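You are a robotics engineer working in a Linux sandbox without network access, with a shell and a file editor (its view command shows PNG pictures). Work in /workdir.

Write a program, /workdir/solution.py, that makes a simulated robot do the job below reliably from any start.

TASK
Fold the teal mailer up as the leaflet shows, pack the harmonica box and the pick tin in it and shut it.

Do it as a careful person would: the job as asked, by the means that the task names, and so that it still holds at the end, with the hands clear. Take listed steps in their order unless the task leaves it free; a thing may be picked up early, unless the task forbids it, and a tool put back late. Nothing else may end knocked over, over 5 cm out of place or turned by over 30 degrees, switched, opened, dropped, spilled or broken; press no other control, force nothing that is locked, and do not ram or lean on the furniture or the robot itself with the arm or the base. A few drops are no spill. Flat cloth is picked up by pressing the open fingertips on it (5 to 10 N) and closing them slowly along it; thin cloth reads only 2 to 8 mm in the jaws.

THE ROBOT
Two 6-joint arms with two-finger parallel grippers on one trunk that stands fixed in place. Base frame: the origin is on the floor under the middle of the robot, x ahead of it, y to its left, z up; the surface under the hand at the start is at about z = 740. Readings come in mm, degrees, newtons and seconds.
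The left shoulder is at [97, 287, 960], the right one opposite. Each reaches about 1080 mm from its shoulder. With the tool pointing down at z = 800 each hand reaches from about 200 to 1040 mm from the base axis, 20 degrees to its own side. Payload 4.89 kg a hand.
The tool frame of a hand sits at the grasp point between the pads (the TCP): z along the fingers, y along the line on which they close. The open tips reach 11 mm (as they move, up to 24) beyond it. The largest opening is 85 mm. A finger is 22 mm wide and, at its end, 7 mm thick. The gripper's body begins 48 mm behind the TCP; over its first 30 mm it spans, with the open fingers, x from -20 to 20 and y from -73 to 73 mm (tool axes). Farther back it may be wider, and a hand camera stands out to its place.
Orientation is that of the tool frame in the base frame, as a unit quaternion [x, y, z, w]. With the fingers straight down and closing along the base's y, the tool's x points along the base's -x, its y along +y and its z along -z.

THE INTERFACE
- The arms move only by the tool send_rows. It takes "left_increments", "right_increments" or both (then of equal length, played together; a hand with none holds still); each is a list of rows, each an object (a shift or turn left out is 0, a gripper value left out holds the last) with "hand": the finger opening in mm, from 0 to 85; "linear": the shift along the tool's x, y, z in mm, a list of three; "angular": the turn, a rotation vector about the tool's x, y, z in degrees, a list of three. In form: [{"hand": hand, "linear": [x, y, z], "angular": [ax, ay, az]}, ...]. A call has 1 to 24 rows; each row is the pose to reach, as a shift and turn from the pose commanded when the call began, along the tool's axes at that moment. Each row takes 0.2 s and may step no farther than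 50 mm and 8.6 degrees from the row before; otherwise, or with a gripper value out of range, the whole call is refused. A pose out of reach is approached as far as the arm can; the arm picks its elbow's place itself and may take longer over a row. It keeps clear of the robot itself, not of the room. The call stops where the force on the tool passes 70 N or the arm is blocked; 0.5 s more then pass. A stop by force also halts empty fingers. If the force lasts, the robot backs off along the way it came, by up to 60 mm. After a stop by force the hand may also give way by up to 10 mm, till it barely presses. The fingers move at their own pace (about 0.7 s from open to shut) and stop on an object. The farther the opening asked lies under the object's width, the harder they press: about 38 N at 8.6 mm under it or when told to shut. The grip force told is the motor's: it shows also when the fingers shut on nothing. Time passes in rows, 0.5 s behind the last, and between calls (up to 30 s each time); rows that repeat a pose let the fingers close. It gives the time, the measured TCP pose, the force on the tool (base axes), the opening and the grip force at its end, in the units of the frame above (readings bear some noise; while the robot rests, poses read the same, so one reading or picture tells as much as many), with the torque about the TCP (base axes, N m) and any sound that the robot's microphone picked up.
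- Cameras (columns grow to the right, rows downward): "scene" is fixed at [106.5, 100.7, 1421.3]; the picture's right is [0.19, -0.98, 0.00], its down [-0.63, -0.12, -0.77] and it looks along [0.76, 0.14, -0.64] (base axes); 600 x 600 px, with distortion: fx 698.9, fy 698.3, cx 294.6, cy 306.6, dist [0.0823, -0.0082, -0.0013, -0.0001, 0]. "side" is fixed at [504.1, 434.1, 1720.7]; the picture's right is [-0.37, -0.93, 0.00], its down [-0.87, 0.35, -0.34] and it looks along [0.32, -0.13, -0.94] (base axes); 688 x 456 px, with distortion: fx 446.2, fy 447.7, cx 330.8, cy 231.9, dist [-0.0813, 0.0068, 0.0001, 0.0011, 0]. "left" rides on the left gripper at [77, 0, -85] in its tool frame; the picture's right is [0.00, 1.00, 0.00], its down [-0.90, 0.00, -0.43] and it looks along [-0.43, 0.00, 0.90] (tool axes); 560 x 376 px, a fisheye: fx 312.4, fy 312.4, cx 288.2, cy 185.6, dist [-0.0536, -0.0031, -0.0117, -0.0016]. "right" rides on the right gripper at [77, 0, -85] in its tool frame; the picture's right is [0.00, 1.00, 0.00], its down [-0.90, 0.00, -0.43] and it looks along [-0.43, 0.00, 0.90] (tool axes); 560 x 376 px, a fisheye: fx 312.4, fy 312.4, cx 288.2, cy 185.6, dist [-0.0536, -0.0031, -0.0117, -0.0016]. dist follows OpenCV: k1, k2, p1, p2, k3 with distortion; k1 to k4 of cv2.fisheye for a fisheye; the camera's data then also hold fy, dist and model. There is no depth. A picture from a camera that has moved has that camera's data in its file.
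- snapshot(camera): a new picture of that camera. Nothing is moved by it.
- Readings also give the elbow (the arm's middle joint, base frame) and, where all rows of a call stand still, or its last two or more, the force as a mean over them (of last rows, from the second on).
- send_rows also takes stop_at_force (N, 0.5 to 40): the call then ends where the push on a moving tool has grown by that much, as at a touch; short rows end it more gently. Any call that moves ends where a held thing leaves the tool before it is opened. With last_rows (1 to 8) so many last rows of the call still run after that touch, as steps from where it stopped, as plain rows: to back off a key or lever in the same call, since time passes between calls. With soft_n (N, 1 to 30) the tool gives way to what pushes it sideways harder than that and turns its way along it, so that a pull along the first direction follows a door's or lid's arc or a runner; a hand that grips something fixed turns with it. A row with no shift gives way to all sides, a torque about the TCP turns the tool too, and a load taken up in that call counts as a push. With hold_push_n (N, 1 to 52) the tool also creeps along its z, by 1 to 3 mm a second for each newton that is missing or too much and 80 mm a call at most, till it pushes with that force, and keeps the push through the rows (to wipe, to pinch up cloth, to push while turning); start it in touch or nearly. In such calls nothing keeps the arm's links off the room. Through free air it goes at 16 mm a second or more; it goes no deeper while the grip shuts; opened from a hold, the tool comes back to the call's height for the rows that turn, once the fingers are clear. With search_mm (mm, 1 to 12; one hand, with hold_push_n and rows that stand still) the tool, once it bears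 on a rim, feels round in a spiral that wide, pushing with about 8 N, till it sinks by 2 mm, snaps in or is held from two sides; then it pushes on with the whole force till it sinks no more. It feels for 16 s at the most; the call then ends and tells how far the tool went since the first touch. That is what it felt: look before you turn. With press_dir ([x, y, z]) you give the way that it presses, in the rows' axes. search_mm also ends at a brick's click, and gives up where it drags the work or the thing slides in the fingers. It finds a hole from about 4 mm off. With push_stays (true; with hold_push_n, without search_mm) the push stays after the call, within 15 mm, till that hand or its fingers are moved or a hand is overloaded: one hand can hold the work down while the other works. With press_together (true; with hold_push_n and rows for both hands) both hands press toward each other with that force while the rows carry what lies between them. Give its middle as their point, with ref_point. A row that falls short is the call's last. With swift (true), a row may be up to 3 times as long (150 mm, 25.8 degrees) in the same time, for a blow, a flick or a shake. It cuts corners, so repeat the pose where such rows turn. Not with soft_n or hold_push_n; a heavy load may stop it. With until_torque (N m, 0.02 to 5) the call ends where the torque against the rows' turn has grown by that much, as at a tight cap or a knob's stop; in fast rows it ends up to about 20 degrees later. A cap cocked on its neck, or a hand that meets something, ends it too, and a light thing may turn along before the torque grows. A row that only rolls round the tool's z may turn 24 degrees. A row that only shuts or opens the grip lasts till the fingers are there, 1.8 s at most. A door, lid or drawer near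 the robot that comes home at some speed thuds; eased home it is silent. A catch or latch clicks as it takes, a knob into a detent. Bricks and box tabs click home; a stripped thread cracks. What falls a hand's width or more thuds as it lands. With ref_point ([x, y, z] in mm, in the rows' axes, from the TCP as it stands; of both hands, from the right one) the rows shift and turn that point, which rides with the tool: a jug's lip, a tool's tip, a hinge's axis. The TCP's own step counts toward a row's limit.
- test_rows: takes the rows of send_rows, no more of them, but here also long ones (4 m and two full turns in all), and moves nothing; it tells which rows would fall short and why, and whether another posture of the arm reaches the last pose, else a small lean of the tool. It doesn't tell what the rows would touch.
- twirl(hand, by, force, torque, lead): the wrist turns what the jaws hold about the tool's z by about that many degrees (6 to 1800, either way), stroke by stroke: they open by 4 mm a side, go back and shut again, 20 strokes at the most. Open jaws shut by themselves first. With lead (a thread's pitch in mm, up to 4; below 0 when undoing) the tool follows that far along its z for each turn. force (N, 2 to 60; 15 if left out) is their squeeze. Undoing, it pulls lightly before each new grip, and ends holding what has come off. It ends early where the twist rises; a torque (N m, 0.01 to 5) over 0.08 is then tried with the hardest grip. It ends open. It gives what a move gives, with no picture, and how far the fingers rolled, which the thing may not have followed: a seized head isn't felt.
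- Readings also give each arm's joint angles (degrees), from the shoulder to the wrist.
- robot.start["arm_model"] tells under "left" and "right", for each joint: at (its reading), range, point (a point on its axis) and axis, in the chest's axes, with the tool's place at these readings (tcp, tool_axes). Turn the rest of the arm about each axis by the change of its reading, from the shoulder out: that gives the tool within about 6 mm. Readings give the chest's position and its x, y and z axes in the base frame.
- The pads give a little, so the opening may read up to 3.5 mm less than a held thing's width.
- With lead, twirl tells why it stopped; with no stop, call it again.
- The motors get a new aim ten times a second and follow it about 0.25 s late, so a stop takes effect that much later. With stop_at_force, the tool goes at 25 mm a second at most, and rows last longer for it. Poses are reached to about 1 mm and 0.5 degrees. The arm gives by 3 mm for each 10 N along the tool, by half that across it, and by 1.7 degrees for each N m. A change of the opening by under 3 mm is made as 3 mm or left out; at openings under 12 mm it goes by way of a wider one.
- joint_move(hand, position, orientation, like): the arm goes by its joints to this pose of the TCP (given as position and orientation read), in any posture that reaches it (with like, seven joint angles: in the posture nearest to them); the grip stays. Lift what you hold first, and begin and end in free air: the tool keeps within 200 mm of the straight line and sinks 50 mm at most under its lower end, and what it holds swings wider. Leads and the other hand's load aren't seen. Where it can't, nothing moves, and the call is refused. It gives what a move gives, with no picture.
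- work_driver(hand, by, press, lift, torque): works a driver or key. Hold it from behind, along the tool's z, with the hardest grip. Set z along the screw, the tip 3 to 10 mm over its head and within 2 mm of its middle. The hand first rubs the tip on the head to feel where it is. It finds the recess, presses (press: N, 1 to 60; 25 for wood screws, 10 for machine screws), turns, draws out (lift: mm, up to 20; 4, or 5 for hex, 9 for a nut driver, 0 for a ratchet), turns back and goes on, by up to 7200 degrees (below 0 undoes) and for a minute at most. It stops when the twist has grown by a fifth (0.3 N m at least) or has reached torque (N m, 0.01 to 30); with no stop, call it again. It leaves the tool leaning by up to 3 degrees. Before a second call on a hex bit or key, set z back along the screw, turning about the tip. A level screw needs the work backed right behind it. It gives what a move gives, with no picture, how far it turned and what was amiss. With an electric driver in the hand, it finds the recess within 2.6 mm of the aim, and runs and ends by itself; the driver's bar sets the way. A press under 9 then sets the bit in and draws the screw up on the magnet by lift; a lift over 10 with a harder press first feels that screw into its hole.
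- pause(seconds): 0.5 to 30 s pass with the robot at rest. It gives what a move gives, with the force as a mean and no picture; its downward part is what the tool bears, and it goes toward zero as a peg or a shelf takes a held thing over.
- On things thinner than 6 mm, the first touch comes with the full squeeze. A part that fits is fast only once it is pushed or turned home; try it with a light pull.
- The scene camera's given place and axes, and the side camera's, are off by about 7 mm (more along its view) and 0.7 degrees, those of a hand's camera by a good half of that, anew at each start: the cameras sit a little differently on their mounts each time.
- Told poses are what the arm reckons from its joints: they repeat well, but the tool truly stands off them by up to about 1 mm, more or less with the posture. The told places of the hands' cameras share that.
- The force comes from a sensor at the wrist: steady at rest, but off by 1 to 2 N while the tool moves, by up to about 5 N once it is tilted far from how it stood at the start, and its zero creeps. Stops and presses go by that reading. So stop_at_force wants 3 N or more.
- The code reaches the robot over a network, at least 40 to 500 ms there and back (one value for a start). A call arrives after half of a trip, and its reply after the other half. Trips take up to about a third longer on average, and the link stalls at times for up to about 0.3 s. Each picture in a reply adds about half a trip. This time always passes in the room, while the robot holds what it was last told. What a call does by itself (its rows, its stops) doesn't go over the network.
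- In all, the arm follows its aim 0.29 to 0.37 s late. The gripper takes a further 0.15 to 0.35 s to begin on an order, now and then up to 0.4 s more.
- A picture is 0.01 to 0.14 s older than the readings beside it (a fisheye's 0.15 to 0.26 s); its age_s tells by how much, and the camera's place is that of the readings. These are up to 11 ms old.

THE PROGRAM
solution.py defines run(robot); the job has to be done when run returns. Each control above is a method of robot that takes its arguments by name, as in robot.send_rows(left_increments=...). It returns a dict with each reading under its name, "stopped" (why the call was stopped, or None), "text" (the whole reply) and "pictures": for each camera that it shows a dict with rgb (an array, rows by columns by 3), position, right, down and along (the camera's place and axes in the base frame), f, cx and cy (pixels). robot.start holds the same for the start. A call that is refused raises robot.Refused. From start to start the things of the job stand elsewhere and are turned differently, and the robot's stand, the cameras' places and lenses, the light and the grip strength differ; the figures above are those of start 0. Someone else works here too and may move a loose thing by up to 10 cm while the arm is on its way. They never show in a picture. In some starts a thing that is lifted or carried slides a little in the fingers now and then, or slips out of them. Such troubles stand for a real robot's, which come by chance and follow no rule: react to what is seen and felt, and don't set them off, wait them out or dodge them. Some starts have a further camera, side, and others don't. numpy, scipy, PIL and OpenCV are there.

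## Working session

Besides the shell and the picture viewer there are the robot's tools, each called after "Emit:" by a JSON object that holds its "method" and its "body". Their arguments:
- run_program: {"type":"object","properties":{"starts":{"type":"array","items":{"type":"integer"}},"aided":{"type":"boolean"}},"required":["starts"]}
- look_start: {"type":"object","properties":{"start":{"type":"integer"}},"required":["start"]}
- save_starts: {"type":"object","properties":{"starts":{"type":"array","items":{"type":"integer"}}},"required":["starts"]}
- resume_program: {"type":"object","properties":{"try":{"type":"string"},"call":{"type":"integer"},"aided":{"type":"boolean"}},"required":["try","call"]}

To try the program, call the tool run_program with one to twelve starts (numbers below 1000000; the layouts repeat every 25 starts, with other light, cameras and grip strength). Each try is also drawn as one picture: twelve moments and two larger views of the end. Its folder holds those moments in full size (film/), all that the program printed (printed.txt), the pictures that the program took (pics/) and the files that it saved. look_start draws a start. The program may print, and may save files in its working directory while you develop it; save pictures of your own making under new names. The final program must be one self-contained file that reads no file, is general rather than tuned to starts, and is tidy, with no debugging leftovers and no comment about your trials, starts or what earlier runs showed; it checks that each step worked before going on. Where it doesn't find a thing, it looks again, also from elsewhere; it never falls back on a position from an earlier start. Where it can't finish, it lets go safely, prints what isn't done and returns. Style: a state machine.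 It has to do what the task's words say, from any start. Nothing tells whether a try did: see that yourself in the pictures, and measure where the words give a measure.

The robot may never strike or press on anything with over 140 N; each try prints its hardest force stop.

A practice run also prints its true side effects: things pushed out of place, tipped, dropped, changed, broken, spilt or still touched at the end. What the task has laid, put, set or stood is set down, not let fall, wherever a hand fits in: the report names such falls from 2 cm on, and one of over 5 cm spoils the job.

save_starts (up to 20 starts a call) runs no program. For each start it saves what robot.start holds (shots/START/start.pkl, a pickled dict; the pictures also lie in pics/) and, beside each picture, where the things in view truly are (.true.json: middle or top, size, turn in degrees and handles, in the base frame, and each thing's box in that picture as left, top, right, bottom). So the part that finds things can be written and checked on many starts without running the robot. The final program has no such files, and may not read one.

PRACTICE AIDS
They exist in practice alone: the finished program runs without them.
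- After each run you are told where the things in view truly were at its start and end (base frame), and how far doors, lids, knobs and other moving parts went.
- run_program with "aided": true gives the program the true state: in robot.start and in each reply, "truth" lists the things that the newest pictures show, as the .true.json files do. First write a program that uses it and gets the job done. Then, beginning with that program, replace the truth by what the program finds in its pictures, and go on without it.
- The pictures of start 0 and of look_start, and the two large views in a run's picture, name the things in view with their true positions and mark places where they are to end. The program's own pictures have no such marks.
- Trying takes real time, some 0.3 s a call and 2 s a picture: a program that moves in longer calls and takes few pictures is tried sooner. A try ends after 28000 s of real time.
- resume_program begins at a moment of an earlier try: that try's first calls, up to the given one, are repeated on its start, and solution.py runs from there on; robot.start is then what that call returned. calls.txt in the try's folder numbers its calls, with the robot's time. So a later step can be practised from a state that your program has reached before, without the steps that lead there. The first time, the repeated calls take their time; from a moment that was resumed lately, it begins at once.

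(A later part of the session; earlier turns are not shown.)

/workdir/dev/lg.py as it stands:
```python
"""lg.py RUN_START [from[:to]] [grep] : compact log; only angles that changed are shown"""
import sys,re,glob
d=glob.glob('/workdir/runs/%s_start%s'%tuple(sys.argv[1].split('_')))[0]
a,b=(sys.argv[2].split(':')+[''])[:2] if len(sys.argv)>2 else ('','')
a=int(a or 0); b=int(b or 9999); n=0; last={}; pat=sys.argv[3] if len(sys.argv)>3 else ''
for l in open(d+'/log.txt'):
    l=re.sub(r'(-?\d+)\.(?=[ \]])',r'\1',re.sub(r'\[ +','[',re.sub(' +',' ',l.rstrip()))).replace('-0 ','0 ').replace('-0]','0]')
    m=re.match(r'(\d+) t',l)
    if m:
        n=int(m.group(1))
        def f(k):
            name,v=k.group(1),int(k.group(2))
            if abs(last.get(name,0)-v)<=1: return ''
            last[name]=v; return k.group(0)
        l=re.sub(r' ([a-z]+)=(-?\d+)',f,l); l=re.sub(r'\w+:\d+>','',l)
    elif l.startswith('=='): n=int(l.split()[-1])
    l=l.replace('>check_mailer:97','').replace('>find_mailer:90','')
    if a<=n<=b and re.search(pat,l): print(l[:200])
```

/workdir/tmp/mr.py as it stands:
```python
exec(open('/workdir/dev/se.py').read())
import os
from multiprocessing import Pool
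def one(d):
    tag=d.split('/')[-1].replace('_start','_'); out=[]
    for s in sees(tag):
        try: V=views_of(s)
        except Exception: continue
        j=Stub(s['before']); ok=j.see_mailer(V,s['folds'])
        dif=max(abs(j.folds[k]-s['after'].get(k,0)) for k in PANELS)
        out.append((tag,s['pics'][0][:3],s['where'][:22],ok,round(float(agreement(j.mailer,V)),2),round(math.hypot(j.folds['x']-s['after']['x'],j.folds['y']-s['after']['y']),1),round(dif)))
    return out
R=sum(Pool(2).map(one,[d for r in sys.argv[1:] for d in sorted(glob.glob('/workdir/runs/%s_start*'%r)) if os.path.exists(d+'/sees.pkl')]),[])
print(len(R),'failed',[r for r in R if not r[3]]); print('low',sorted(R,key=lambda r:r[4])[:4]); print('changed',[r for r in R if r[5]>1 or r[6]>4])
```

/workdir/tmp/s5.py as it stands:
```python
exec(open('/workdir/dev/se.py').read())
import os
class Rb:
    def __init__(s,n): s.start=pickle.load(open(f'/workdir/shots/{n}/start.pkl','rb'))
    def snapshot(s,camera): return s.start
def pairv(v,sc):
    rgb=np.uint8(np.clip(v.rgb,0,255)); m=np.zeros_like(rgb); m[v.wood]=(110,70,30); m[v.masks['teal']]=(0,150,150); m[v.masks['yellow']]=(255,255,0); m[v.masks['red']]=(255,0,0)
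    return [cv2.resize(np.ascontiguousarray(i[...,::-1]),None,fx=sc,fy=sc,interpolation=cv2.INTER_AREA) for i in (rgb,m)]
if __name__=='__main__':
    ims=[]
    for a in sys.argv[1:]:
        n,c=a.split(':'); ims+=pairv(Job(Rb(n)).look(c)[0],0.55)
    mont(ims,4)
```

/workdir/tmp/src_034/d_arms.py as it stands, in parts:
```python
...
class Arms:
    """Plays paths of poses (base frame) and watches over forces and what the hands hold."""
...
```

Emit:
{"method": "run_program", "body": {"starts": [124,134,137,127,142,248,257,263], "aided": true}}

```text
start 124: the program ran to its end; ended at 576 s after 311 calls; force stops 1, the hardest at 80 N; side effects: none; picture: runs/039_start124/film.png
truly, at the start (base frame, mm): teal mailer middle [735.0, 338.0, 741.0], turned -159.0 degrees; harmonica box middle [1032.0, 505.0, 750.0], turned -180.0 degrees; teal mailer inside top [737.0, 335.0, 743.0], turned -159.0 degrees; pick tin middle [630.0, 103.0, 748.0], turned -26.0 degrees; teal mailer right front ear middle [616.0, 372.0, 741.0], turned to -0.0 degrees (shut 90.0, open 0.0); teal mailer front wall middle [708.0, 409.0, 741.0], turned to 0.0 degrees (shut 90.0, open 0.0); teal mailer right outer wall middle [629.0, 297.0, 741.0], turned to -0.0 degrees (shut 90.0, open 0.0); teal mailer right wall top middle [597.0, 285.0, 741.0], turned to -0.0 degrees (shut 90.0, open 0.0); teal mailer left front ear middle [801.0, 444.0, 741.0], turned to -0.0 degrees (shut 90.0, open 0.0); yellow patch plug middle [654.0, -68.0, 747.0], turned -43.0 degrees; teal mailer right inner wall middle [567.0, 273.0, 741.0], turned to -0.0 degrees (shut 90.0, open 0.0); yellow patch plug middle [682.0, -96.0, 747.0], turned -43.0 degrees; yellow patch lead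 middle [581.0, -169.0, 743.0]; blue patch plug middle [710.0, -124.0, 747.0], turned -43.0 degrees; teal mailer right back ear middle [669.0, 233.0, 741.0], turned to 0.0 degrees (shut 90.0, open 0.0); teal mailer left outer wall middle [842.0, 380.0, 741.0], turned to -0.0 degrees (shut 90.0, open 0.0)
truly, at the end (base frame, mm): teal mailer middle [538.0, 126.0, 741.0], turned -97.0 degrees; harmonica box middle [530.0, 129.0, 770.0], turned 84.0 degrees; teal mailer inside top [542.0, 126.0, 743.0], turned -97.0 degrees; pick tin middle [529.0, 129.0, 751.0], turned 84.0 degrees; teal mailer left wall top middle [548.0, 206.0, 802.0], turned to 94.2 degrees (shut 90.0, open 0.0); teal mailer left outer wall middle [548.0, 209.0, 772.0], turned to 89.6 degrees (shut 90.0, open 0.0); teal mailer left lid wing middle [548.0, 193.0, 779.0], turned to 103.2 degrees (shut 90.0, open 0.0); teal mailer left inner wall middle [547.0, 202.0, 772.0], turned to 85.1 degrees (shut 90.0, open 0.0); teal mailer left front ear middle [522.0, 209.0, 771.0], turned to 89.4 degrees (shut 90.0, open 0.0); teal mailer left back ear middle [573.0, 203.0, 770.0], turned to 89.4 degrees (shut 90.0, open 0.0); teal mailer right wall top middle [529.0, 47.0, 802.0], turned to 94.5 degrees (shut 90.0, open 0.0); teal mailer lid middle [539.0, 126.0, 800.0], turned to 91.5 degrees (shut 90.0, open 0.0); teal mailer tuck flap middle [496.0, 131.0, 771.0], turned to 88.1 degrees (shut 90.0, open 0.0); teal mailer front wall middle [493.0, 132.0, 772.0], turned to 89.2 degrees (shut 90.0, open 0.0); teal mailer right lid wing middle [533.0, 59.0, 779.0], turned to 101.2 degrees (shut 90.0, open 0.0); teal mailer back wall middle [583.0, 121.0, 772.0], turned to 91.2 degrees (shut 90.0, open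 0.0)
truly, parts that move: teal mailer right front ear turns from 90 (shut) to 0 (open) degrees: -0 at the start, -0 to 157.5 on the way, 89.4 at the end; teal mailer front wall turns from 90 (shut) to 0 (open) degrees: 0 at the start, -0.3 to 90.6 on the way, 89.2 at the end; teal mailer right outer wall turns from 90 (shut) to 0 (open) degrees: -0 at the start, -0 to 91.9 on the way, 89.6 at the end; teal mailer right wall top turns from 90 (shut) to 0 (open) degrees: -0 at the start, -0 to 100 on the way, 94.5 at the end; teal mailer left front ear turns from 90 (shut) to 0 (open) degrees: -0 at the start, -0 to 91 on the way, 89.4 at the end; teal mailer right inner wall turns from 90 (shut) to 0 (open) degrees: -0 at the start, -0 to 109.8 on the way, 84.8 at the end; teal mailer right back ear turns from 90 (shut) to 0 (open) degrees: 0 at the start, 0 to 91.9 on the way, 89.4 at the end; teal mailer left outer wall turns from 90 (shut) to 0 (open) degrees: -0 at the start, -0 to 90.2 on the way, 89.6 at the end
roll side: a move ended early (stopped in row 6 (right hand): the force on the tool passed its limit at 80 N (the readings are from after the stop); the commanded pose is now the measured one)
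raise back: the back wall does not stay up
press tab: the tab has not caught
raise side: the right hand has lost its hold
The mailer is packed and shut.
t=0 f=89 b=91 l=92 t=88 lfe=89 lbe=89 lw=103 lo=90 lt=94 li=85 rfe=89 rbe=89 rw=101 ro=90 rt=94 ri=85

start 134: the program ran to its end; ended at 443 s after 267 calls; force stops 0; side effects: none; picture: runs/039_start134/film.png
truly, at the start (base frame, mm): teal mailer middle [801.0, 291.0, 741.0], turned -85.0 degrees; harmonica box middle [1051.0, 517.0, 750.0], turned 70.0 degrees; teal mailer inside top [805.0, 291.0, 743.0], turned -85.0 degrees; pick tin middle [576.0, 96.0, 748.0], turned -5.0 degrees; yellow patch plug middle [654.0, -68.0, 747.0], turned -43.0 degrees; yellow patch plug middle [682.0, -96.0, 747.0], turned -43.0 degrees; yellow patch lead middle [581.0, -169.0, 743.0]; blue patch plug middle [710.0, -124.0, 747.0], turned -43.0 degrees; blue patch plug middle [739.0, -152.0, 747.0], turned -43.0 degrees; blue patch lead middle [637.0, -225.0, 743.0]; purple patch plug middle [767.0, -181.0, 747.0], turned -43.0 degrees; teal mailer right front ear middle [734.0, 185.0, 741.0], turned to -0.0 degrees (shut 90.0, open 0.0); teal mailer left front ear middle [718.0, 384.0, 741.0], turned to -0.0 degrees (shut 90.0, open 0.0); teal mailer right inner wall middle [815.0, 110.0, 741.0], turned to -0.0 degrees (shut 90.0, open 0.0); teal mailer right wall top middle [813.0, 143.0, 741.0], turned to -0.0 degrees (shut 90.0, open 0.0); purple patch lead middle [694.0, -282.0, 743.0]
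truly, at the end (base frame, mm): teal mailer middle [542.0, 128.0, 742.0], turned -99.0 degrees; harmonica box middle [1051.0, 517.0, 750.0], turned 70.0 degrees; teal mailer inside top [546.0, 127.0, 743.0], turned -99.0 degrees; pick tin middle [533.0, 130.0, 752.0], turned 81.0 degrees; teal mailer tuck flap middle [604.0, 118.0, 906.0], turned to 56.8 degrees (shut 90.0, open 0.0); teal mailer left lid wing middle [594.0, 187.0, 851.0], turned to 103.4 degrees (shut 90.0, open 0.0); teal mailer left wall top middle [555.0, 207.0, 802.0], turned to 94.9 degrees (shut 90.0, open 0.0); teal mailer lid middle [603.0, 118.0, 843.0], turned to -22.1 degrees (shut 90.0, open 0.0); teal mailer right lid wing middle [572.0, 55.0, 851.0], turned to 101.5 degrees (shut 90.0, open 0.0); teal mailer left outer wall middle [555.0, 211.0, 772.0], turned to 89.6 degrees (shut 90.0, open 0.0); teal mailer left inner wall middle [554.0, 203.0, 772.0], turned to 84.4 degrees (shut 90.0, open 0.0); teal mailer left back ear middle [580.0, 203.0, 770.0], turned to 89.4 degrees (shut 90.0, open 0.0); teal mailer left front ear middle [529.0, 211.0, 770.0], turned to 89.4 degrees (shut 90.0, open 0.0); teal mailer right wall top middle [529.0, 49.0, 802.0], turned to 94.6 degrees (shut 90.0, open 0.0); teal mailer back wall middle [587.0, 121.0, 772.0], turned to 90.0 degrees (shut 90.0, open 0.0); teal mailer front wall middle [497.0, 135.0, 772.0], turned to 89.9 degrees (shut 90.0, open 0.0)
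truly, parts that move: teal mailer right front ear turns from 90 (shut) to 0 (open) degrees: -0 at the start, -0 to 89.4 on the way, 89.4 at the end; teal mailer left front ear turns from 90 (shut) to 0 (open) degrees: -0 at the start, -0 to 89.8 on the way, 89.4 at the end; teal mailer right inner wall turns from 90 (shut) to 0 (open) degrees: -0 at the start, -0 to 109.9 on the way, 84.7 at the end; teal mailer right wall top turns from 90 (shut) to 0 (open) degrees: -0 at the start, -0 to 98.4 on the way, 94.6 at the end; teal mailer back wall turns from 90 (shut) to 0 (open) degrees: -0 at the start, -0 to 90.1 on the way, 90 at the end; teal mailer front wall turns from 90 (shut) to 0 (open) degrees: 0 at the start, 0 to 89.9 on the way, 89.9 at the end; teal mailer left outer wall turns from 90 (shut) to 0 (open) degrees: -0 at the start, -0 to 90.3 on the way, 89.6 at the end; teal mailer left back ear turns from 90 (shut) to 0 (open) degrees: 0 at the start, 0 to 89.8 on the way, 89.4 at the end
press tab: the mailer is not as expected
check packed: the pick tin is not in the mailer
fetch item: the pick tin is not found
fetch item: the pick tin is not found
fetch item: the pick tin is not found
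fetch item: the pick tin is not found
Not done: packing the pick tin, packing the harmonica box, shutting the lid
t=443 f=90 b=90 l=-22 t=57 lfe=89 lbe=89 lw=103 lo=90 lt=95 li=84 rfe=89 rbe=89 rw=102 ro=90 rt=95 ri=85

start 137: the program ran to its end; ended at 440 s after 328 calls; force stops 0; side effects: none; picture: runs/039_start137/film.png
truly, at the start (base frame, mm): teal mailer middle [762.0, 335.0, 741.0], turned -176.0 degrees; harmonica box middle [1044.0, 557.0, 750.0], turned -70.0 degrees; teal mailer inside top [762.0, 331.0, 743.0], turned -176.0 degrees; pick tin middle [575.0, 135.0, 748.0], turned 68.0 degrees; yellow patch plug middle [654.0, -68.0, 747.0], turned -43.0 degrees; yellow patch plug middle [682.0, -96.0, 747.0], turned -43.0 degrees; yellow patch lead middle [581.0, -169.0, 743.0]; blue patch plug middle [710.0, -124.0, 747.0], turned -43.0 degrees; teal mailer right lid wing middle [680.0, 178.0, 741.0], turned to 0.0 degrees (shut 90.0, open 0.0); teal mailer right front ear middle [657.0, 401.0, 741.0], turned to -0.0 degrees (shut 90.0, open 0.0); blue patch plug middle [739.0, -152.0, 747.0], turned -43.0 degrees; teal mailer tuck flap middle [779.0, 114.0, 741.0], turned to -0.0 degrees (shut 90.0, open 0.0); teal mailer right inner wall middle [582.0, 321.0, 741.0], turned to -0.0 degrees (shut 90.0, open 0.0); blue patch lead middle [637.0, -225.0, 743.0]; teal mailer right wall top middle [615.0, 324.0, 741.0], turned to -0.0 degrees (shut 90.0, open 0.0); teal mailer right back ear middle [668.0, 253.0, 741.0], turned to 0.0 degrees (shut 90.0, open 0.0)
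truly, at the end (base frame, mm): teal mailer middle [541.0, 134.0, 741.0], turned -98.0 degrees; harmonica box middle [1044.0, 557.0, 750.0], turned -70.0 degrees; teal mailer inside top [544.0, 133.0, 743.0], turned -98.0 degrees; pick tin middle [533.0, 138.0, 751.0], turned 80.0 degrees; teal mailer tuck flap middle [606.0, 125.0, 905.0], turned to 57.1 degrees (shut 90.0, open 0.0); teal mailer right lid wing middle [574.0, 60.0, 851.0], turned to 100.6 degrees (shut 90.0, open 0.0); teal mailer left lid wing middle [593.0, 194.0, 851.0], turned to 103.3 degrees (shut 90.0, open 0.0); teal mailer lid middle [603.0, 125.0, 843.0], turned to -24.0 degrees (shut 90.0, open 0.0); teal mailer right wall top middle [530.0, 54.0, 803.0], turned to 87.8 degrees (shut 90.0, open 0.0); teal mailer left wall top middle [551.0, 213.0, 802.0], turned to 94.7 degrees (shut 90.0, open 0.0); teal mailer front wall middle [496.0, 140.0, 772.0], turned to 90.1 degrees (shut 90.0, open 0.0); teal mailer back wall middle [586.0, 127.0, 772.0], turned to 90.0 degrees (shut 90.0, open 0.0); teal mailer right inner wall middle [530.0, 58.0, 773.0], turned to 91.6 degrees (shut 90.0, open 0.0); teal mailer left inner wall middle [551.0, 209.0, 772.0], turned to 84.6 degrees (shut 90.0, open 0.0); teal mailer right front ear middle [504.0, 58.0, 770.0], turned to 89.4 degrees (shut 90.0, open 0.0); teal mailer right outer wall middle [529.0, 51.0, 772.0], turned to 89.5 degrees (shut 90.0, open 0.0)
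truly, parts that move: teal mailer right lid wing turns from 90 (shut) to 0 (open) degrees: 0 at the start, -1.5 to 172 on the way, 100.6 at the end; teal mailer right front ear turns from 90 (shut) to 0 (open) degrees: -0 at the start, -0 to 89.4 on the way, 89.4 at the end; teal mailer tuck flap turns from 90 (shut) to 0 (open) degrees: -0 at the start, -0.2 to 62.2 on the way, 57.1 at the end; teal mailer right inner wall turns from 90 (shut) to 0 (open) degrees: -0 at the start, -0 to 108.6 on the way, 91.6 at the end; teal mailer right wall top turns from 90 (shut) to 0 (open) degrees: -0 at the start, -0 to 98 on the way, 87.8 at the end; teal mailer right back ear turns from 90 (shut) to 0 (open) degrees: 0 at the start, 0 to 89.4 on the way, 89.3 at the end; teal mailer back wall turns from 90 (shut) to 0 (open) degrees: -0 at the start, -0 to 90 on the way, 90 at the end; teal mailer lid turns from 90 (shut) to 0 (open) degrees: -0 at the start, -25.7 to 11.2 on the way, -24 at the end
park tin: the right hand's grip reads 34.4 mm
raise back: the back wall does not stay up
check packed: the pick tin is not in the mailer
pack item: the mailer is not as expected
check packed: the pick tin is not in the mailer
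pack item: the mailer is not as expected
check packed: the pick tin is not in the mailer
fetch item: the pick tin is not found
pack item: the mailer is not as expected
check packed: the pick tin is not in the mailer
Not done: packing the pick tin, packing the harmonica box, shutting the lid
t=440 f=90 b=90 l=-24 t=57 lfe=89 lbe=89 lw=103 lo=90 lt=95 li=85 rfe=89 rbe=89 rw=101 ro=90 rt=88 ri=92

start 127: the program ran to its end; ended at 346 s after 205 calls; force stops 0; side effects: none; picture: runs/039_start127/film.png
truly, at the start (base frame, mm): teal mailer middle [767.0, 331.0, 741.0], turned -128.0 degrees; harmonica box middle [1040.0, 521.0, 750.0], turned 9.0 degrees; teal mailer inside top [770.0, 329.0, 743.0], turned -128.0 degrees; pick tin middle [592.0, 90.0, 748.0], turned 23.0 degrees; yellow patch plug middle [654.0, -68.0, 747.0], turned -43.0 degrees; yellow patch plug middle [682.0, -96.0, 747.0], turned -43.0 degrees; yellow patch lead middle [581.0, -169.0, 743.0]; blue patch plug middle [710.0, -124.0, 747.0], turned -43.0 degrees; teal mailer right inner wall middle [655.0, 189.0, 741.0], turned to -0.0 degrees (shut 90.0, open 0.0); blue patch plug middle [739.0, -152.0, 747.0], turned -43.0 degrees; teal mailer front wall middle [707.0, 378.0, 741.0], turned to 0.0 degrees (shut 90.0, open 0.0); teal mailer right wall top middle [676.0, 215.0, 741.0], turned to -0.0 degrees (shut 90.0, open 0.0); blue patch lead middle [637.0, -225.0, 743.0]; teal mailer left front ear middle [770.0, 456.0, 741.0], turned to -0.0 degrees (shut 90.0, open 0.0); teal mailer right front ear middle [647.0, 299.0, 741.0], turned to -0.0 degrees (shut 90.0, open 0.0); purple patch plug middle [767.0, -181.0, 747.0], turned -43.0 degrees
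truly, at the end (base frame, mm): teal mailer middle [542.0, 131.0, 741.0], turned -100.0 degrees; harmonica box middle [1040.0, 521.0, 750.0], turned 9.0 degrees; teal mailer inside top [546.0, 131.0, 743.0], turned -100.0 degrees; pick tin middle [378.0, -65.0, 748.0], turned 70.0 degrees; teal mailer tuck flap middle [582.0, 124.0, 917.0], turned to 1.4 degrees (shut 90.0, open 0.0); teal mailer right lid wing middle [571.0, 31.0, 846.0], turned to -1.3 degrees (shut 90.0, open 0.0); teal mailer lid middle [587.0, 123.0, 846.0], turned to 5.7 degrees (shut 90.0, open 0.0); teal mailer right wall top middle [528.0, 52.0, 803.0], turned to 90.5 degrees (shut 90.0, open 0.0); teal mailer right front ear middle [503.0, 57.0, 770.0], turned to 89.4 degrees (shut 90.0, open 0.0); teal mailer left lid wing middle [604.0, 216.0, 846.0], turned to 0.0 degrees (shut 90.0, open 0.0); teal mailer right inner wall middle [529.0, 56.0, 773.0], turned to 88.8 degrees (shut 90.0, open 0.0); teal mailer right outer wall middle [528.0, 49.0, 772.0], turned to 89.5 degrees (shut 90.0, open 0.0); teal mailer right back ear middle [555.0, 48.0, 771.0], turned to 89.3 degrees (shut 90.0, open 0.0); teal mailer front wall middle [497.0, 139.0, 772.0], turned to 89.7 degrees (shut 90.0, open 0.0); teal mailer left inner wall middle [559.0, 223.0, 808.0], turned to 68.8 degrees (shut 90.0, open 0.0); teal mailer left wall top middle [564.0, 250.0, 793.0], turned to 36.8 degrees (shut 90.0, open 0.0)
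truly, parts that move: teal mailer right inner wall turns from 90 (shut) to 0 (open) degrees: -0 at the start, -0 to 108.9 on the way, 88.8 at the end; teal mailer front wall turns from 90 (shut) to 0 (open) degrees: 0 at the start, -0.1 to 90 on the way, 89.7 at the end; teal mailer right wall top turns from 90 (shut) to 0 (open) degrees: -0 at the start, -0 to 98.5 on the way, 90.5 at the end; teal mailer left front ear turns from 90 (shut) to 0 (open) degrees: -0 at the start, -0 to 113.7 on the way, 88.6 at the end; teal mailer right front ear turns from 90 (shut) to 0 (open) degrees: -0 at the start, -0 to 89.4 on the way, 89.4 at the end; teal mailer back wall turns from 90 (shut) to 0 (open) degrees: -0 at the start, -0 to 88.7 on the way, 87.7 at the end; teal mailer right back ear turns from 90 (shut) to 0 (open) degrees: 0 at the start, 0 to 89.4 on the way, 89.3 at the end; teal mailer lid turns from 90 (shut) to 0 (open) degrees: -0 at the start, -0.4 to 6 on the way, 5.7 at the end
roll side: the inner wall has sprung out
roll side: the inner wall has sprung out
roll side: the inner wall has sprung out
roll side: the inner wall has sprung out
Not done: folding the mailer, packing the pick tin, packing the harmonica box, shutting the lid
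t=346 f=90 b=88 l=6 t=1 lfe=89 lbe=86 lw=0 lo=90 lt=37 li=69 rfe=89 rbe=89 rw=-1 ro=90 rt=90 ri=89

start 142: the program ran to its end; ended at 558 s after 369 calls; force stops 0; side effects: none; picture: runs/039_start142/film.png
truly, at the start (base frame, mm): teal mailer middle [777.0, 398.0, 741.0], turned -167.0 degrees; harmonica box middle [1035.0, 610.0, 750.0], turned 70.0 degrees; teal mailer inside top [778.0, 394.0, 743.0], turned -167.0 degrees; pick tin middle [552.0, 113.0, 748.0], turned -86.0 degrees; yellow patch lead middle [581.0, -98.0, 743.0]; yellow patch plug middle [654.0, 3.0, 747.0], turned -43.0 degrees; teal mailer right inner wall middle [601.0, 357.0, 741.0], turned to -0.0 degrees (shut 90.0, open 0.0); yellow patch plug middle [682.0, -25.0, 747.0], turned -43.0 degrees; teal mailer right wall top middle [633.0, 365.0, 741.0], turned to -0.0 degrees (shut 90.0, open 0.0); teal mailer right front ear middle [663.0, 448.0, 741.0], turned to -0.0 degrees (shut 90.0, open 0.0); blue patch plug middle [710.0, -53.0, 747.0], turned -43.0 degrees; blue patch lead middle [637.0, -155.0, 743.0]; teal mailer right outer wall middle [666.0, 372.0, 741.0], turned to -0.0 degrees (shut 90.0, open 0.0); blue patch plug middle [739.0, -82.0, 747.0], turned -43.0 degrees
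truly, at the end (base frame, mm): teal mailer middle [505.0, 164.0, 741.0], turned -99.0 degrees; harmonica box middle [1035.0, 610.0, 750.0], turned 70.0 degrees; teal mailer inside top [509.0, 164.0, 743.0], turned -99.0 degrees; pick tin middle [498.0, 169.0, 751.0], turned 81.0 degrees; teal mailer tuck flap middle [570.0, 155.0, 905.0], turned to 57.2 degrees (shut 90.0, open 0.0); teal mailer right lid wing middle [538.0, 91.0, 851.0], turned to 101.0 degrees (shut 90.0, open 0.0); teal mailer left lid wing middle [558.0, 224.0, 851.0], turned to 103.4 degrees (shut 90.0, open 0.0); teal mailer lid middle [568.0, 155.0, 843.0], turned to -23.3 degrees (shut 90.0, open 0.0); teal mailer right wall top middle [493.0, 85.0, 802.0], turned to 94.4 degrees (shut 90.0, open 0.0); teal mailer left wall top middle [517.0, 244.0, 802.0], turned to 90.7 degrees (shut 90.0, open 0.0); teal mailer front wall middle [460.0, 171.0, 772.0], turned to 90.1 degrees (shut 90.0, open 0.0); teal mailer back wall middle [550.0, 158.0, 772.0], turned to 89.8 degrees (shut 90.0, open 0.0); teal mailer left inner wall middle [516.0, 240.0, 773.0], turned to 88.6 degrees (shut 90.0, open 0.0); teal mailer right inner wall middle [494.0, 89.0, 772.0], turned to 84.9 degrees (shut 90.0, open 0.0); teal mailer right front ear middle [468.0, 89.0, 770.0], turned to 89.4 degrees (shut 90.0, open 0.0); teal mailer left front ear middle [491.0, 248.0, 770.0], turned to 89.4 degrees (shut 90.0, open 0.0)
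truly, parts that move: teal mailer right inner wall turns from 90 (shut) to 0 (open) degrees: -0 at the start, -0 to 109.5 on the way, 84.9 at the end; teal mailer right wall top turns from 90 (shut) to 0 (open) degrees: -0 at the start, -0 to 98.5 on the way, 94.4 at the end; teal mailer right front ear turns from 90 (shut) to 0 (open) degrees: -0 at the start, -0 to 89.8 on the way, 89.4 at the end; teal mailer right outer wall turns from 90 (shut) to 0 (open) degrees: -0 at the start, -0 to 90.3 on the way, 89.6 at the end; teal mailer back wall turns from 90 (shut) to 0 (open) degrees: -0 at the start, -0 to 89.8 on the way, 89.8 at the end; teal mailer left back ear turns from 90 (shut) to 0 (open) degrees: 0 at the start, 0 to 89.8 on the way, 89.4 at the end; teal mailer lid turns from 90 (shut) to 0 (open) degrees: -0 at the start, -25.7 to 9.9 on the way, -23.3 at the end; teal mailer right back ear turns from 90 (shut) to 0 (open) degrees: 0 at the start, 0 to 89.9 on the way, 89.4 at the end
raise back: the back wall does not stay up
raise back: the back wall does not stay up
press tab: the tab has not caught
check packed: the pick tin is not in the mailer
pack item: the mailer is not as expected
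check packed: the pick tin is not in the mailer
pack item: the mailer is not as expected
check packed: the pick tin is not in the mailer
fetch item: the pick tin is not found
fetch item: the pick tin is not found
fetch item: the pick tin is not found
pack item: the fingers have come down on something
check packed: the pick tin is not in the mailer
Not done: packing the pick tin, packing the harmonica box, shutting the lid
t=558 f=90 b=90 l=-23 t=57 lfe=89 lbe=89 lw=103 lo=90 lt=91 li=89 rfe=89 rbe=89 rw=101 ro=90 rt=94 ri=85

start 248: the program ran to its end; ended at 595 s after 321 calls; force stops 0; side effects: none; picture: runs/039_start248/film.png
truly, at the start (base frame, mm): teal mailer middle [804.0, 329.0, 741.0], turned 164.0 degrees; harmonica box middle [1060.0, 539.0, 750.0], turned -79.0 degrees; teal mailer inside top [802.0, 325.0, 743.0], turned 164.0 degrees; pick tin middle [599.0, 133.0, 748.0], turned -115.0 degrees; yellow patch plug middle [654.0, -68.0, 747.0], turned -43.0 degrees; yellow patch plug middle [682.0, -96.0, 747.0], turned -43.0 degrees; teal mailer tuck flap middle [742.0, 117.0, 741.0], turned to -0.0 degrees (shut 90.0, open 0.0); yellow patch lead middle [581.0, -169.0, 743.0]; teal mailer right lid wing middle [672.0, 211.0, 741.0], turned to 0.0 degrees (shut 90.0, open 0.0); blue patch plug middle [710.0, -124.0, 747.0], turned -43.0 degrees; teal mailer right inner wall middle [630.0, 379.0, 741.0], turned to -0.0 degrees (shut 90.0, open 0.0); teal mailer right front ear middle [729.0, 428.0, 741.0], turned to -0.0 degrees (shut 90.0, open 0.0); teal mailer right wall top middle [662.0, 370.0, 741.0], turned to -0.0 degrees (shut 90.0, open 0.0); teal mailer lid middle [762.0, 184.0, 741.0], turned to -0.0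 degrees (shut 90.0, open 0.0); blue patch plug middle [739.0, -152.0, 747.0], turned -43.0 degrees; teal mailer right outer wall middle [694.0, 361.0, 741.0], turned to -0.0 degrees (shut 90.0, open 0.0)
truly, at the end (base frame, mm): teal mailer middle [539.0, 137.0, 741.0], turned -100.0 degrees; harmonica box middle [1060.0, 539.0, 750.0], turned -79.0 degrees; teal mailer inside top [543.0, 136.0, 743.0], turned -100.0 degrees; pick tin middle [533.0, 143.0, 751.0], turned -101.0 degrees; teal mailer tuck flap middle [604.0, 126.0, 905.0], turned to 56.7 degrees (shut 90.0, open 0.0); teal mailer right lid wing middle [571.0, 63.0, 851.0], turned to 101.3 degrees (shut 90.0, open 0.0); teal mailer left lid wing middle [593.0, 196.0, 851.0], turned to 103.4 degrees (shut 90.0, open 0.0); teal mailer lid middle [602.0, 126.0, 843.0], turned to -23.3 degrees (shut 90.0, open 0.0); teal mailer right wall top middle [526.0, 58.0, 802.0], turned to 91.9 degrees (shut 90.0, open 0.0); teal mailer left wall top middle [553.0, 216.0, 802.0], turned to 93.8 degrees (shut 90.0, open 0.0); teal mailer front wall middle [495.0, 145.0, 772.0], turned to 90.0 degrees (shut 90.0, open 0.0); teal mailer back wall middle [584.0, 129.0, 772.0], turned to 89.8 degrees (shut 90.0, open 0.0); teal mailer right inner wall middle [527.0, 62.0, 773.0], turned to 87.5 degrees (shut 90.0, open 0.0); teal mailer left inner wall middle [552.0, 212.0, 772.0], turned to 85.5 degrees (shut 90.0, open 0.0); teal mailer right front ear middle [500.0, 63.0, 770.0], turned to 89.4 degrees (shut 90.0, open 0.0); teal mailer right outer wall middle [525.0, 55.0, 772.0], turned to 89.5 degrees (shut 90.0, open 0.0)
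truly, parts that move: teal mailer tuck flap turns from 90 (shut) to 0 (open) degrees: -0 at the start, -0 to 62.3 on the way, 56.7 at the end; teal mailer right lid wing turns from 90 (shut) to 0 (open) degrees: 0 at the start, -1.4 to 172 on the way, 101.3 at the end; teal mailer right inner wall turns from 90 (shut) to 0 (open) degrees: -0 at the start, -0 to 109.9 on the way, 87.5 at the end; teal mailer right front ear turns from 90 (shut) to 0 (open) degrees: -0 at the start, -0 to 89.8 on the way, 89.4 at the end; teal mailer right wall top turns from 90 (shut) to 0 (open) degrees: -0 at the start, -0 to 98.6 on the way, 91.9 at the end; teal mailer lid turns from 90 (shut) to 0 (open) degrees: -0 at the start, -25.6 to 9.8 on the way, -23.3 at the end; teal mailer right outer wall turns from 90 (shut) to 0 (open) degrees: -0 at the start, -0 to 90.4 on the way, 89.5 at the end; teal mailer back wall turns from 90 (shut) to 0 (open) degrees: -0 at the start, -0.1 to 89.8 on the way, 89.8 at the end
raise back: the back wall does not stay up
press tab: the tab has not caught
check packed: the pick tin is not in the mailer
pack item: the mailer is not as expected
check packed: the pick tin is not in the mailer
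pack item: the mailer is not as expected
check packed: the pick tin is not in the mailer
pack item: the mailer is not as expected
check packed: the pick tin is not in the mailer
Not done: packing the pick tin, packing the harmonica box, shutting the lid
t=595 f=90 b=90 l=-23 t=57 lfe=89 lbe=89 lw=103 lo=90 lt=94 li=86 rfe=89 rbe=89 rw=101 ro=90 rt=92 ri=88

start 257: the program ran to its end; ended at 408 s after 256 calls; force stops 0; side effects: none; picture: runs/039_start257/film.png
truly, at the start (base frame, mm): teal mailer middle [792.0, 269.0, 741.0], turned 176.0 degrees; harmonica box middle [1024.0, 490.0, 750.0], turned 144.0 degrees; teal mailer inside top [792.0, 265.0, 743.0], turned 176.0 degrees; pick tin middle [624.0, 24.0, 748.0], turned 55.0 degrees; yellow patch plug middle [689.0, -103.0, 747.0], turned -43.0 degrees; yellow patch plug middle [717.0, -131.0, 747.0], turned -43.0 degrees; yellow patch lead middle [616.0, -205.0, 743.0]; blue patch plug middle [746.0, -159.0, 747.0], turned -43.0 degrees; teal mailer right lid wing middle [689.0, 126.0, 741.0], turned to 0.0 degrees (shut 90.0, open 0.0); blue patch lead middle [673.0, -261.0, 743.0]; blue patch plug middle [774.0, -188.0, 747.0], turned -43.0 degrees; teal mailer tuck flap middle [778.0, 49.0, 741.0], turned to -0.0 degrees (shut 90.0, open 0.0); teal mailer right front ear middle [698.0, 350.0, 741.0], turned to -0.0 degrees (shut 90.0, open 0.0); purple patch plug middle [802.0, -216.0, 747.0], turned -43.0 degrees; teal mailer front wall middle [797.0, 345.0, 741.0], turned to 0.0 degrees (shut 90.0, open 0.0); teal mailer lid middle [783.0, 119.0, 741.0], turned to -0.0 degrees (shut 90.0, open 0.0)
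truly, at the end (base frame, mm): teal mailer middle [576.0, 98.0, 741.0], turned -99.0 degrees; harmonica box middle [568.0, 103.0, 770.0], turned 80.0 degrees; teal mailer inside top [580.0, 98.0, 743.0], turned -99.0 degrees; pick tin middle [569.0, 100.0, 751.0], turned 82.0 degrees; teal mailer left wall top middle [588.0, 178.0, 803.0], turned to 89.2 degrees (shut 90.0, open 0.0); teal mailer left outer wall middle [589.0, 181.0, 772.0], turned to 89.5 degrees (shut 90.0, open 0.0); teal mailer left lid wing middle [588.0, 164.0, 779.0], turned to 103.1 degrees (shut 90.0, open 0.0); teal mailer left inner wall middle [588.0, 174.0, 773.0], turned to 90.1 degrees (shut 90.0, open 0.0); teal mailer left front ear middle [562.0, 181.0, 771.0], turned to 89.4 degrees (shut 90.0, open 0.0); teal mailer left back ear middle [613.0, 174.0, 770.0], turned to 89.4 degrees (shut 90.0, open 0.0); teal mailer right wall top middle [563.0, 19.0, 802.0], turned to 90.6 degrees (shut 90.0, open 0.0); teal mailer lid middle [576.0, 98.0, 800.0], turned to 91.5 degrees (shut 90.0, open 0.0); teal mailer tuck flap middle [533.0, 105.0, 771.0], turned to 88.1 degrees (shut 90.0, open 0.0); teal mailer front wall middle [530.0, 105.0, 772.0], turned to 89.2 degrees (shut 90.0, open 0.0); teal mailer back wall middle [620.0, 91.0, 772.0], turned to 91.2 degrees (shut 90.0, open 0.0); teal mailer right lid wing middle [567.0, 31.0, 779.0], turned to 100.6 degrees (shut 90.0, open 0.0)
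truly, parts that move: teal mailer right lid wing turns from 90 (shut) to 0 (open) degrees: 0 at the start, -1.5 to 172 on the way, 100.6 at the end; teal mailer tuck flap turns from 90 (shut) to 0 (open) degrees: -0 at the start, -0 to 115.4 on the way, 88.1 at the end; teal mailer right front ear turns from 90 (shut) to 0 (open) degrees: -0 at the start, -0 to 89.4 on the way, 89.4 at the end; teal mailer front wall turns from 90 (shut) to 0 (open) degrees: 0 at the start, -0.2 to 90.3 on the way, 89.2 at the end; teal mailer lid turns from 90 (shut) to 0 (open) degrees: -0 at the start, -25.4 to 91.5 on the way, 91.5 at the end; teal mailer back wall turns from 90 (shut) to 0 (open) degrees: -0 at the start, -0 to 91.3 on the way, 91.2 at the end; teal mailer right back ear turns from 90 (shut) to 0 (open) degrees: 0 at the start, 0 to 89.4 on the way, 89.4 at the end; teal mailer left back ear turns from 90 (shut) to 0 (open) degrees: 0 at the start, 0 to 90 on the way, 89.4 at the end
raise back: the back wall does not stay up
The mailer is packed and shut.
t=0 f=89 b=91 l=92 t=88 lfe=89 lbe=89 lw=103 lo=90 lt=89 li=90 rfe=89 rbe=89 rw=101 ro=90 rt=91 ri=89

start 263: the program ran to its end; ended at 664 s after 351 calls; force stops 0; side effects: none; picture: runs/039_start263/film.png
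truly, at the start (base frame, mm): teal mailer middle [740.0, 275.0, 741.0], turned 97.0 degrees; harmonica box middle [997.0, 579.0, 750.0], turned 18.0 degrees; teal mailer inside top [736.0, 275.0, 743.0], turned 97.0 degrees; pick tin middle [571.0, 52.0, 748.0], turned -13.0 degrees; yellow patch plug middle [654.0, -68.0, 747.0], turned -43.0 degrees; yellow patch plug middle [682.0, -96.0, 747.0], turned -43.0 degrees; blue patch plug middle [710.0, -124.0, 747.0], turned -43.0 degrees; yellow patch lead middle [581.0, -169.0, 743.0]; blue patch plug middle [739.0, -152.0, 747.0], turned -43.0 degrees; teal mailer left inner wall middle [762.0, 96.0, 741.0], turned to -0.0 degrees (shut 90.0, open 0.0); teal mailer left lid wing middle [603.0, 164.0, 741.0], turned to 0.0 degrees (shut 90.0, open 0.0); teal mailer left back ear middle [678.0, 167.0, 741.0], turned to 0.0 degrees (shut 90.0, open 0.0); teal mailer left wall top middle [758.0, 128.0, 741.0], turned to -0.0 degrees (shut 90.0, open 0.0); blue patch lead middle [637.0, -225.0, 743.0]; purple patch plug middle [767.0, -181.0, 747.0], turned -43.0 degrees; teal mailer left outer wall middle [754.0, 162.0, 741.0], turned to -0.0 degrees (shut 90.0, open 0.0)
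truly, at the end (base frame, mm): teal mailer middle [543.0, 129.0, 741.0], turned -99.0 degrees; harmonica box middle [536.0, 134.0, 770.0], turned -99.0 degrees; teal mailer inside top [547.0, 129.0, 743.0], turned -99.0 degrees; pick tin middle [534.0, 131.0, 751.0], turned 81.0 degrees; teal mailer left wall top middle [555.0, 209.0, 802.0], turned to 94.8 degrees (shut 90.0, open 0.0); teal mailer left outer wall middle [556.0, 212.0, 772.0], turned to 89.6 degrees (shut 90.0, open 0.0); teal mailer left lid wing middle [555.0, 195.0, 779.0], turned to 103.2 degrees (shut 90.0, open 0.0); teal mailer left inner wall middle [555.0, 205.0, 772.0], turned to 84.5 degrees (shut 90.0, open 0.0); teal mailer left front ear middle [530.0, 213.0, 771.0], turned to 89.4 degrees (shut 90.0, open 0.0); teal mailer left back ear middle [580.0, 204.0, 770.0], turned to 89.4 degrees (shut 90.0, open 0.0); teal mailer right wall top middle [530.0, 50.0, 802.0], turned to 94.6 degrees (shut 90.0, open 0.0); teal mailer lid middle [543.0, 129.0, 800.0], turned to 91.5 degrees (shut 90.0, open 0.0); teal mailer tuck flap middle [500.0, 136.0, 771.0], turned to 88.1 degrees (shut 90.0, open 0.0); teal mailer right lid wing middle [534.0, 62.0, 779.0], turned to 101.0 degrees (shut 90.0, open 0.0); teal mailer front wall middle [497.0, 137.0, 772.0], turned to 89.2 degrees (shut 90.0, open 0.0); teal mailer back wall middle [587.0, 122.0, 772.0], turned to 91.2 degrees (shut 90.0, open 0.0)
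truly, parts that move: teal mailer left inner wall turns from 90 (shut) to 0 (open) degrees: -0 at the start, -0 to 104 on the way, 84.5 at the end; teal mailer left lid wing turns from 90 (shut) to 0 (open) degrees: 0 at the start, -1.5 to 172 on the way, 103.2 at the end; teal mailer left back ear turns from 90 (shut) to 0 (open) degrees: 0 at the start, 0 to 89.7 on the way, 89.4 at the end; teal mailer left wall top turns from 90 (shut) to 0 (open) degrees: -0 at the start, -0 to 98.2 on the way, 94.8 at the end; teal mailer left outer wall turns from 90 (shut) to 0 (open) degrees: -0 at the start, -0 to 90.2 on the way, 89.6 at the end; teal mailer back wall turns from 90 (shut) to 0 (open) degrees: -0 at the start, -0.1 to 91.3 on the way, 91.2 at the end; teal mailer right back ear turns from 90 (shut) to 0 (open) degrees: 0 at the start, 0 to 89.5 on the way, 89.4 at the end; teal mailer lid turns from 90 (shut) to 0 (open) degrees: -0 at the start, -25.6 to 91.5 on the way, 91.5 at the end
raise back: the back wall does not stay up
raise back: the back wall does not stay up
raise back: the back wall does not stay up
press tab: the tab has not caught
pack item: the left hand has lost its hold
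check packed: the harmonica box is not in the mailer
The mailer is packed and shut.
t=0 f=89 b=91 l=92 t=88 lfe=89 lbe=89 lw=103 lo=90 lt=95 li=84 rfe=89 rbe=89 rw=101 ro=90 rt=95 ri=85
```

```bash
cd /workdir
for s in 257 137 142 248 263; do echo "-- $s"; python3 dev/lg.py 039_$s 0:260 | sed -n '/== roll_side side 1/,/== change_hands/p' | grep -v "hold_at\|let_go\|^==" | grep "see\|b=\|rt=\|ro=\|click\|!!" | sed 's/>check_mailer:[0-9]*//; s/ w[0-9.]*\/[0-9.]*//' | cut -c1-130 | sed -n '4,$p' | head -$([ $s = 263 ] && echo 36 || echo 16); done
```

```text
-- 257
76 t131 roll_side:428 box[0 0 2] y0 t0 L[3 1 6] R[-2 -1 -1] rt=91 ri=73
77 t132 roll_side:429 box[0 0 2] y0 t0 L[1 1 6] R[0 0 -5] rt=70 ri=108
80 t136 roll_side:434 box[-1 0 1] y0 t0 L[0 1 6] R[0 0 0] rt=77 ri=102
 see roll_side:437 True 0.99 err[1.3 -0.3] y-0.1 moved 1.6 ro=89/90 rt=84/78 ri=96/101 0.3s
90 t154 raise_back:448 box[-1 0 2] y0 t0 L[0 0 5] R[3 0 -7] b=77 l=8
91 t155 raise_back:448 box[-1 0 2] y0 t0 L[0 -1 5] R[3 0 -7] b=46
 see raise_back:451 True 0.99 err[-0.2 0.2] y-0.4 moved 1.0 b=47/46 l=6/8 t=3/0 0.3s
!! SETBACK the back wall does not stay up
 see review_side:480 True 0.99 err[1.3 -0.9] y-0.0 moved 2.3 ro=89/90 ro=89/90 rt=84/80 ri=96/99 0.4s
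109 t177 raise_back:448 box[0 -1 2] y0 t0 L[-1 0 2] R[4 0 -7] b=87
 see raise_back:451 True 1.00 err[1.1 -1.1] y-0.9 moved 1.7 b=88/87 l=8/9 t=2/1 0.4s
114 t186 press_tab:462 box[-1 0 2] y0 t0 L[-3 0 4] R[1 0 -1] rt=91 ri=89
 see press_tab:467 True 1.00 err[-1.4 -2.6] y-0.9 moved 2.3 ro=89/90 rt=84/91 ri=96/89 0.2s
-- 137
87 t139 roll_side:428 box[1 0 1] y0 t0 L[3 2 5] R[0 0 0] rt=88 ri=77
88 t140 roll_side:429 box[1 0 2] y0 t0 L[1 2 5] R[1 0 -4] rbe=89 rt=70 ri=109
89 t142 roll_side:430 box[0 0 2] y0 t0 L[-1 2 6] R[3 0 -3] rt=72
91 t144 roll_side:434 box[0 0 1] y0 t0 L[-1 2 6] R[0 0 0] rt=77 ri=102
 see roll_side:437 True 1.00 err[1 -1.7] y0.8 moved 0.8 ro=88/90 rt=84/78 ri=96/101 0.2s
101 t161 raise_back:448 box[1 0 2] y0 t0 L[0 1 4] R[-1 0 -2] b=77 l=8
102 t162 raise_back:448 box[1 0 2] y0 t0 L[0 1 4] R[-1 0 -2] b=47
 see raise_back:451 True 1.00 err[1.9 -0.2] y-0.1 moved 1.0 b=46/47 l=7/8 t=4/0 0.3s
!! SETBACK the back wall does not stay up
 see review_side:480 True 1.00 err[1.8 -2.5] y-0.2 moved 2.8 ro=88/90 ro=88/90 rt=84/80 ri=96/99 0.3s
120 t183 raise_back:448 box[1 0 2] y0 t0 L[0 1 4] R[-1 0 -2] b=87
 see raise_back:451 True 1.00 err[2.3 -0.4] y-0.4 moved 1.4 b=87/87 l=8/8 t=2/1 0.3s
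125 t191 press_tab:462 box[2 -1 2] y0 t0 L[2 1 5] R[0 0 0] rt=88 ri=92
 see press_tab:467 True 1.00 err[-2.9 -3.3] y-1.5 moved 5.0 ro=88/90 rt=84/88 ri=96/92 0.3s
-- 142
78 t147 roll_side:428 box[2 1 2] y0 t0 L[-3 0 6] R[3 0 0] rt=88 ri=77
79 t150 roll_side:429 box[2 1 3] y0 t1 L[-4 -2 8] R[6 1 -4] rbe=90 ro=90 rt=71 ri=110
82 t154 roll_side:434 box[1 1 1] y0 t0 L[-2 -1 6] R[0 0 1] rt=77 ri=102
 see roll_side:437 True 1.00 err[2 -1.3] y0.1 moved 1.2 ro=87/90 rt=84/78 ri=96/101 0.3s
92 t172 raise_back:448 box[4 0 2] y0 t0 L[0 -1 2] R[-1 0 0] b=78 l=8
 see raise_back:451 True 1.00 err[2.9 0 ] y-0.1 moved 0.9 b=79/78 l=5/8 t=2/0 0.2s
!! SETBACK the back wall does not stay up
 see review_side:480 True 1.00 err[2.6 -0.8] y0.4 moved 1.2 ro=86/90 ro=86/90 rt=84/80 ri=96/99 0.5s
111 t198 raise_back:448 box[4 0 2] y0 t0 L[1 -2 4] R[-1 0 0] b=46
 see raise_back:451 True 0.99 err[3.5 0.4] y0.1 moved 0.4 b=46/46 l=8/6 t=1/1 0.3s
!! SETBACK the back wall does not stay up
 see review_side:480 True 1.00 err[3.5 -1.1] y-0.4 moved 1.7 ro=86/90 ro=86/90 rt=84/80 ri=96/99 0.5s
129 t223 raise_back:448 box[3 1 2] y0 t0 L[1 -1 4] R[-1 0 1] b=87
 see raise_back:451 True 1.00 err[3.2 0.8] y-0.1 moved 0.1 b=88/87 l=8/9 t=1/1 0.3s
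134 t231 press_tab:462 box[3 1 2] y0 t0 L[1 -1 3] R[0 -1 -1] rt=95 ri=85
 see press_tab:467 True 1.00 err[-0.8 -1.1] y-0.8 moved 4.3 ro=70/90 rt=54/95 ri=38/85 0.2s
-- 248
76 t161 roll_side:428 box[2 2 1] y0 t0 L[0 0 8] R[0 -1 0] rt=89 ri=76
77 t164 roll_side:429 box[2 2 2] y0 t1 L[-1 1 8] R[3 -1 -5] rt=70 ri=108
80 t169 roll_side:434 box[2 2 1] y0 t0 L[-2 1 8] R[0 0 0] rt=76 ri=103
 see roll_side:437 True 0.99 err[1.6 -0.2] y-0.6 moved 1.7 ro=85/90 rt=84/77 ri=96/102 0.3s
90 t191 raise_back:448 box[2 1 2] y0 t0 L[1 0 9] R[1 -1 -4] b=78 l=6
 see raise_back:451 True 0.99 err[0.1 1 ] y-0.1 moved 1.6 b=78/77 l=5/6 t=2/0 0.3s
!! SETBACK the back wall does not stay up
 see review_side:480 True 0.99 err[0.6 -0.3] y-0.4 moved 1.6 ro=87/90 ro=87/90 rt=84/80 ri=96/99 0.4s
109 t223 raise_back:448 box[2 1 2] y0 t0 L[2 -1 12] R[1 -1 -4] b=87 l=8
 see raise_back:451 True 0.99 err[0.3 1.5] y-0.4 moved 1.5 b=87/87 l=7/8 t=2/1 0.3s
115 t235 press_tab:462 box[2 2 2] y0 t0 L[2 0 8] R[0 -1 -1] rt=87 ri=92
 see press_tab:467 True 1.00 err[-2 -1.7] y-1.7 moved 4.4 ro=70/90 rt=54/87 ri=38/92 0.3s
!! SETBACK the tab has not caught
 see review_side:480 True 0.99 err[-0.3 -2 ] y-1.1 moved 3.0 ro=97/90 ro=97/90 rt=54/87 ri=38/92 0.3s
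130 t261 press_tab:462 box[-2 1 2] y0 t0 L[1 -1 7] R[-1 -1 -2] rt=92 ri=87
 see press_tab:467 True 1.00 err[-0.7 -2.9] y-0.9 moved 3.7 ro=96/90 rt=84/92 ri=96/87 0.2s
-- 263
94 t195 roll_side:428 box[2 2 2] y0 t0 L[-2 -1 6] R[2 -1 -1] rt=88 ri=78
95 t197 roll_side:429 box[2 2 3] y0 t1 L[-3 0 7] R[2 0 -5] f=91 ro=90 rt=70 ri=108
98 t203 roll_side:434 box[1 2 1] y0 t0 L[-3 0 6] R[0 0 0] f=89 rt=76 ri=103
 see roll_side:437 True 0.99 err[2.2 -2.2] y-0.4 moved 3.5 ro=89/90 rt=84/77 ri=96/102 0.3s
108 t224 raise_back:448 box[2 1 2] y0 t0 L[-1 0 7] R[-1 -1 0] b=78 l=4
 see raise_back:451 True 0.99 err[2 -0.4] y-0.3 moved 2.1 b=78/77 l=3/4 t=2/0 0.4s
!! SETBACK the back wall does not stay up
 see review_side:480 True 1.00 err[2.3 -3.2] y-0.7 moved 4.4 ro=89/90 ro=89/90 rt=84/80 ri=96/100 0.4s
127 t254 raise_back:448 box[1 1 2] y0 t0 L[-1 -1 7] R[-1 -1 1] b=77 l=8
128 t256 raise_back:448 box[1 1 2] y0 t0 L[0 0 7] R[-2 -1 1] b=45
 see raise_back:451 True 0.99 err[1.3 -0.6] y-0.4 moved 2.0 b=45/45 l=8/8 t=3/1 0.4s
!! SETBACK the back wall does not stay up
 see review_side:480 True 1.00 err[3.1 -2.6] y-0.4 moved 4.2 ro=88/90 ro=88/90 rt=84/80 ri=96/99 0.5s
146 t285 raise_back:448 box[1 1 2] y0 t0 L[-1 -1 7] R[-2 -1 0] b=46
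 see raise_back:451 True 0.99 err[1.8 -1.4] y-0.6 moved 2.8 b=47/46 l=7/7 t=4/1 0.3s
!! SETBACK the back wall does not stay up
 see review_side:480 True 1.00 err[2.6 -3.3] y-0.9 moved 4.6 ro=88/90 ro=88/90 rt=84/80 ri=96/99 0.4s
164 t314 raise_back:448 box[2 1 2] y0 t0 L[-1 -1 8] R[-1 -1 1] b=87
 see raise_back:451 True 0.99 err[4.4 -0.2] y-0.2 moved 2.9 b=88/87 l=8/9 t=1/1 0.2s
169 t324 press_tab:462 box[1 0 2] y0 t0 L[0 0 7] R[-1 1 -1] rt=95 ri=85
 see press_tab:467 True 1.00 err[-1 -3.4] y-1.6 moved 4.8 ro=70/90 rt=54/95 ri=38/85 0.2s
!! SETBACK the tab has not caught
 see review_side:480 True 1.00 err[4.3 -3.2] y-1.1 moved 5.0 ro=89/90 ro=89/90 rt=53/95 ri=38/85 0.2s
 see press_tab:467 True 1.00 err[2.1 -3.2] y-1.2 moved 4.4 ro=91/90 rt=52/95 ri=38/85 0.2s
```

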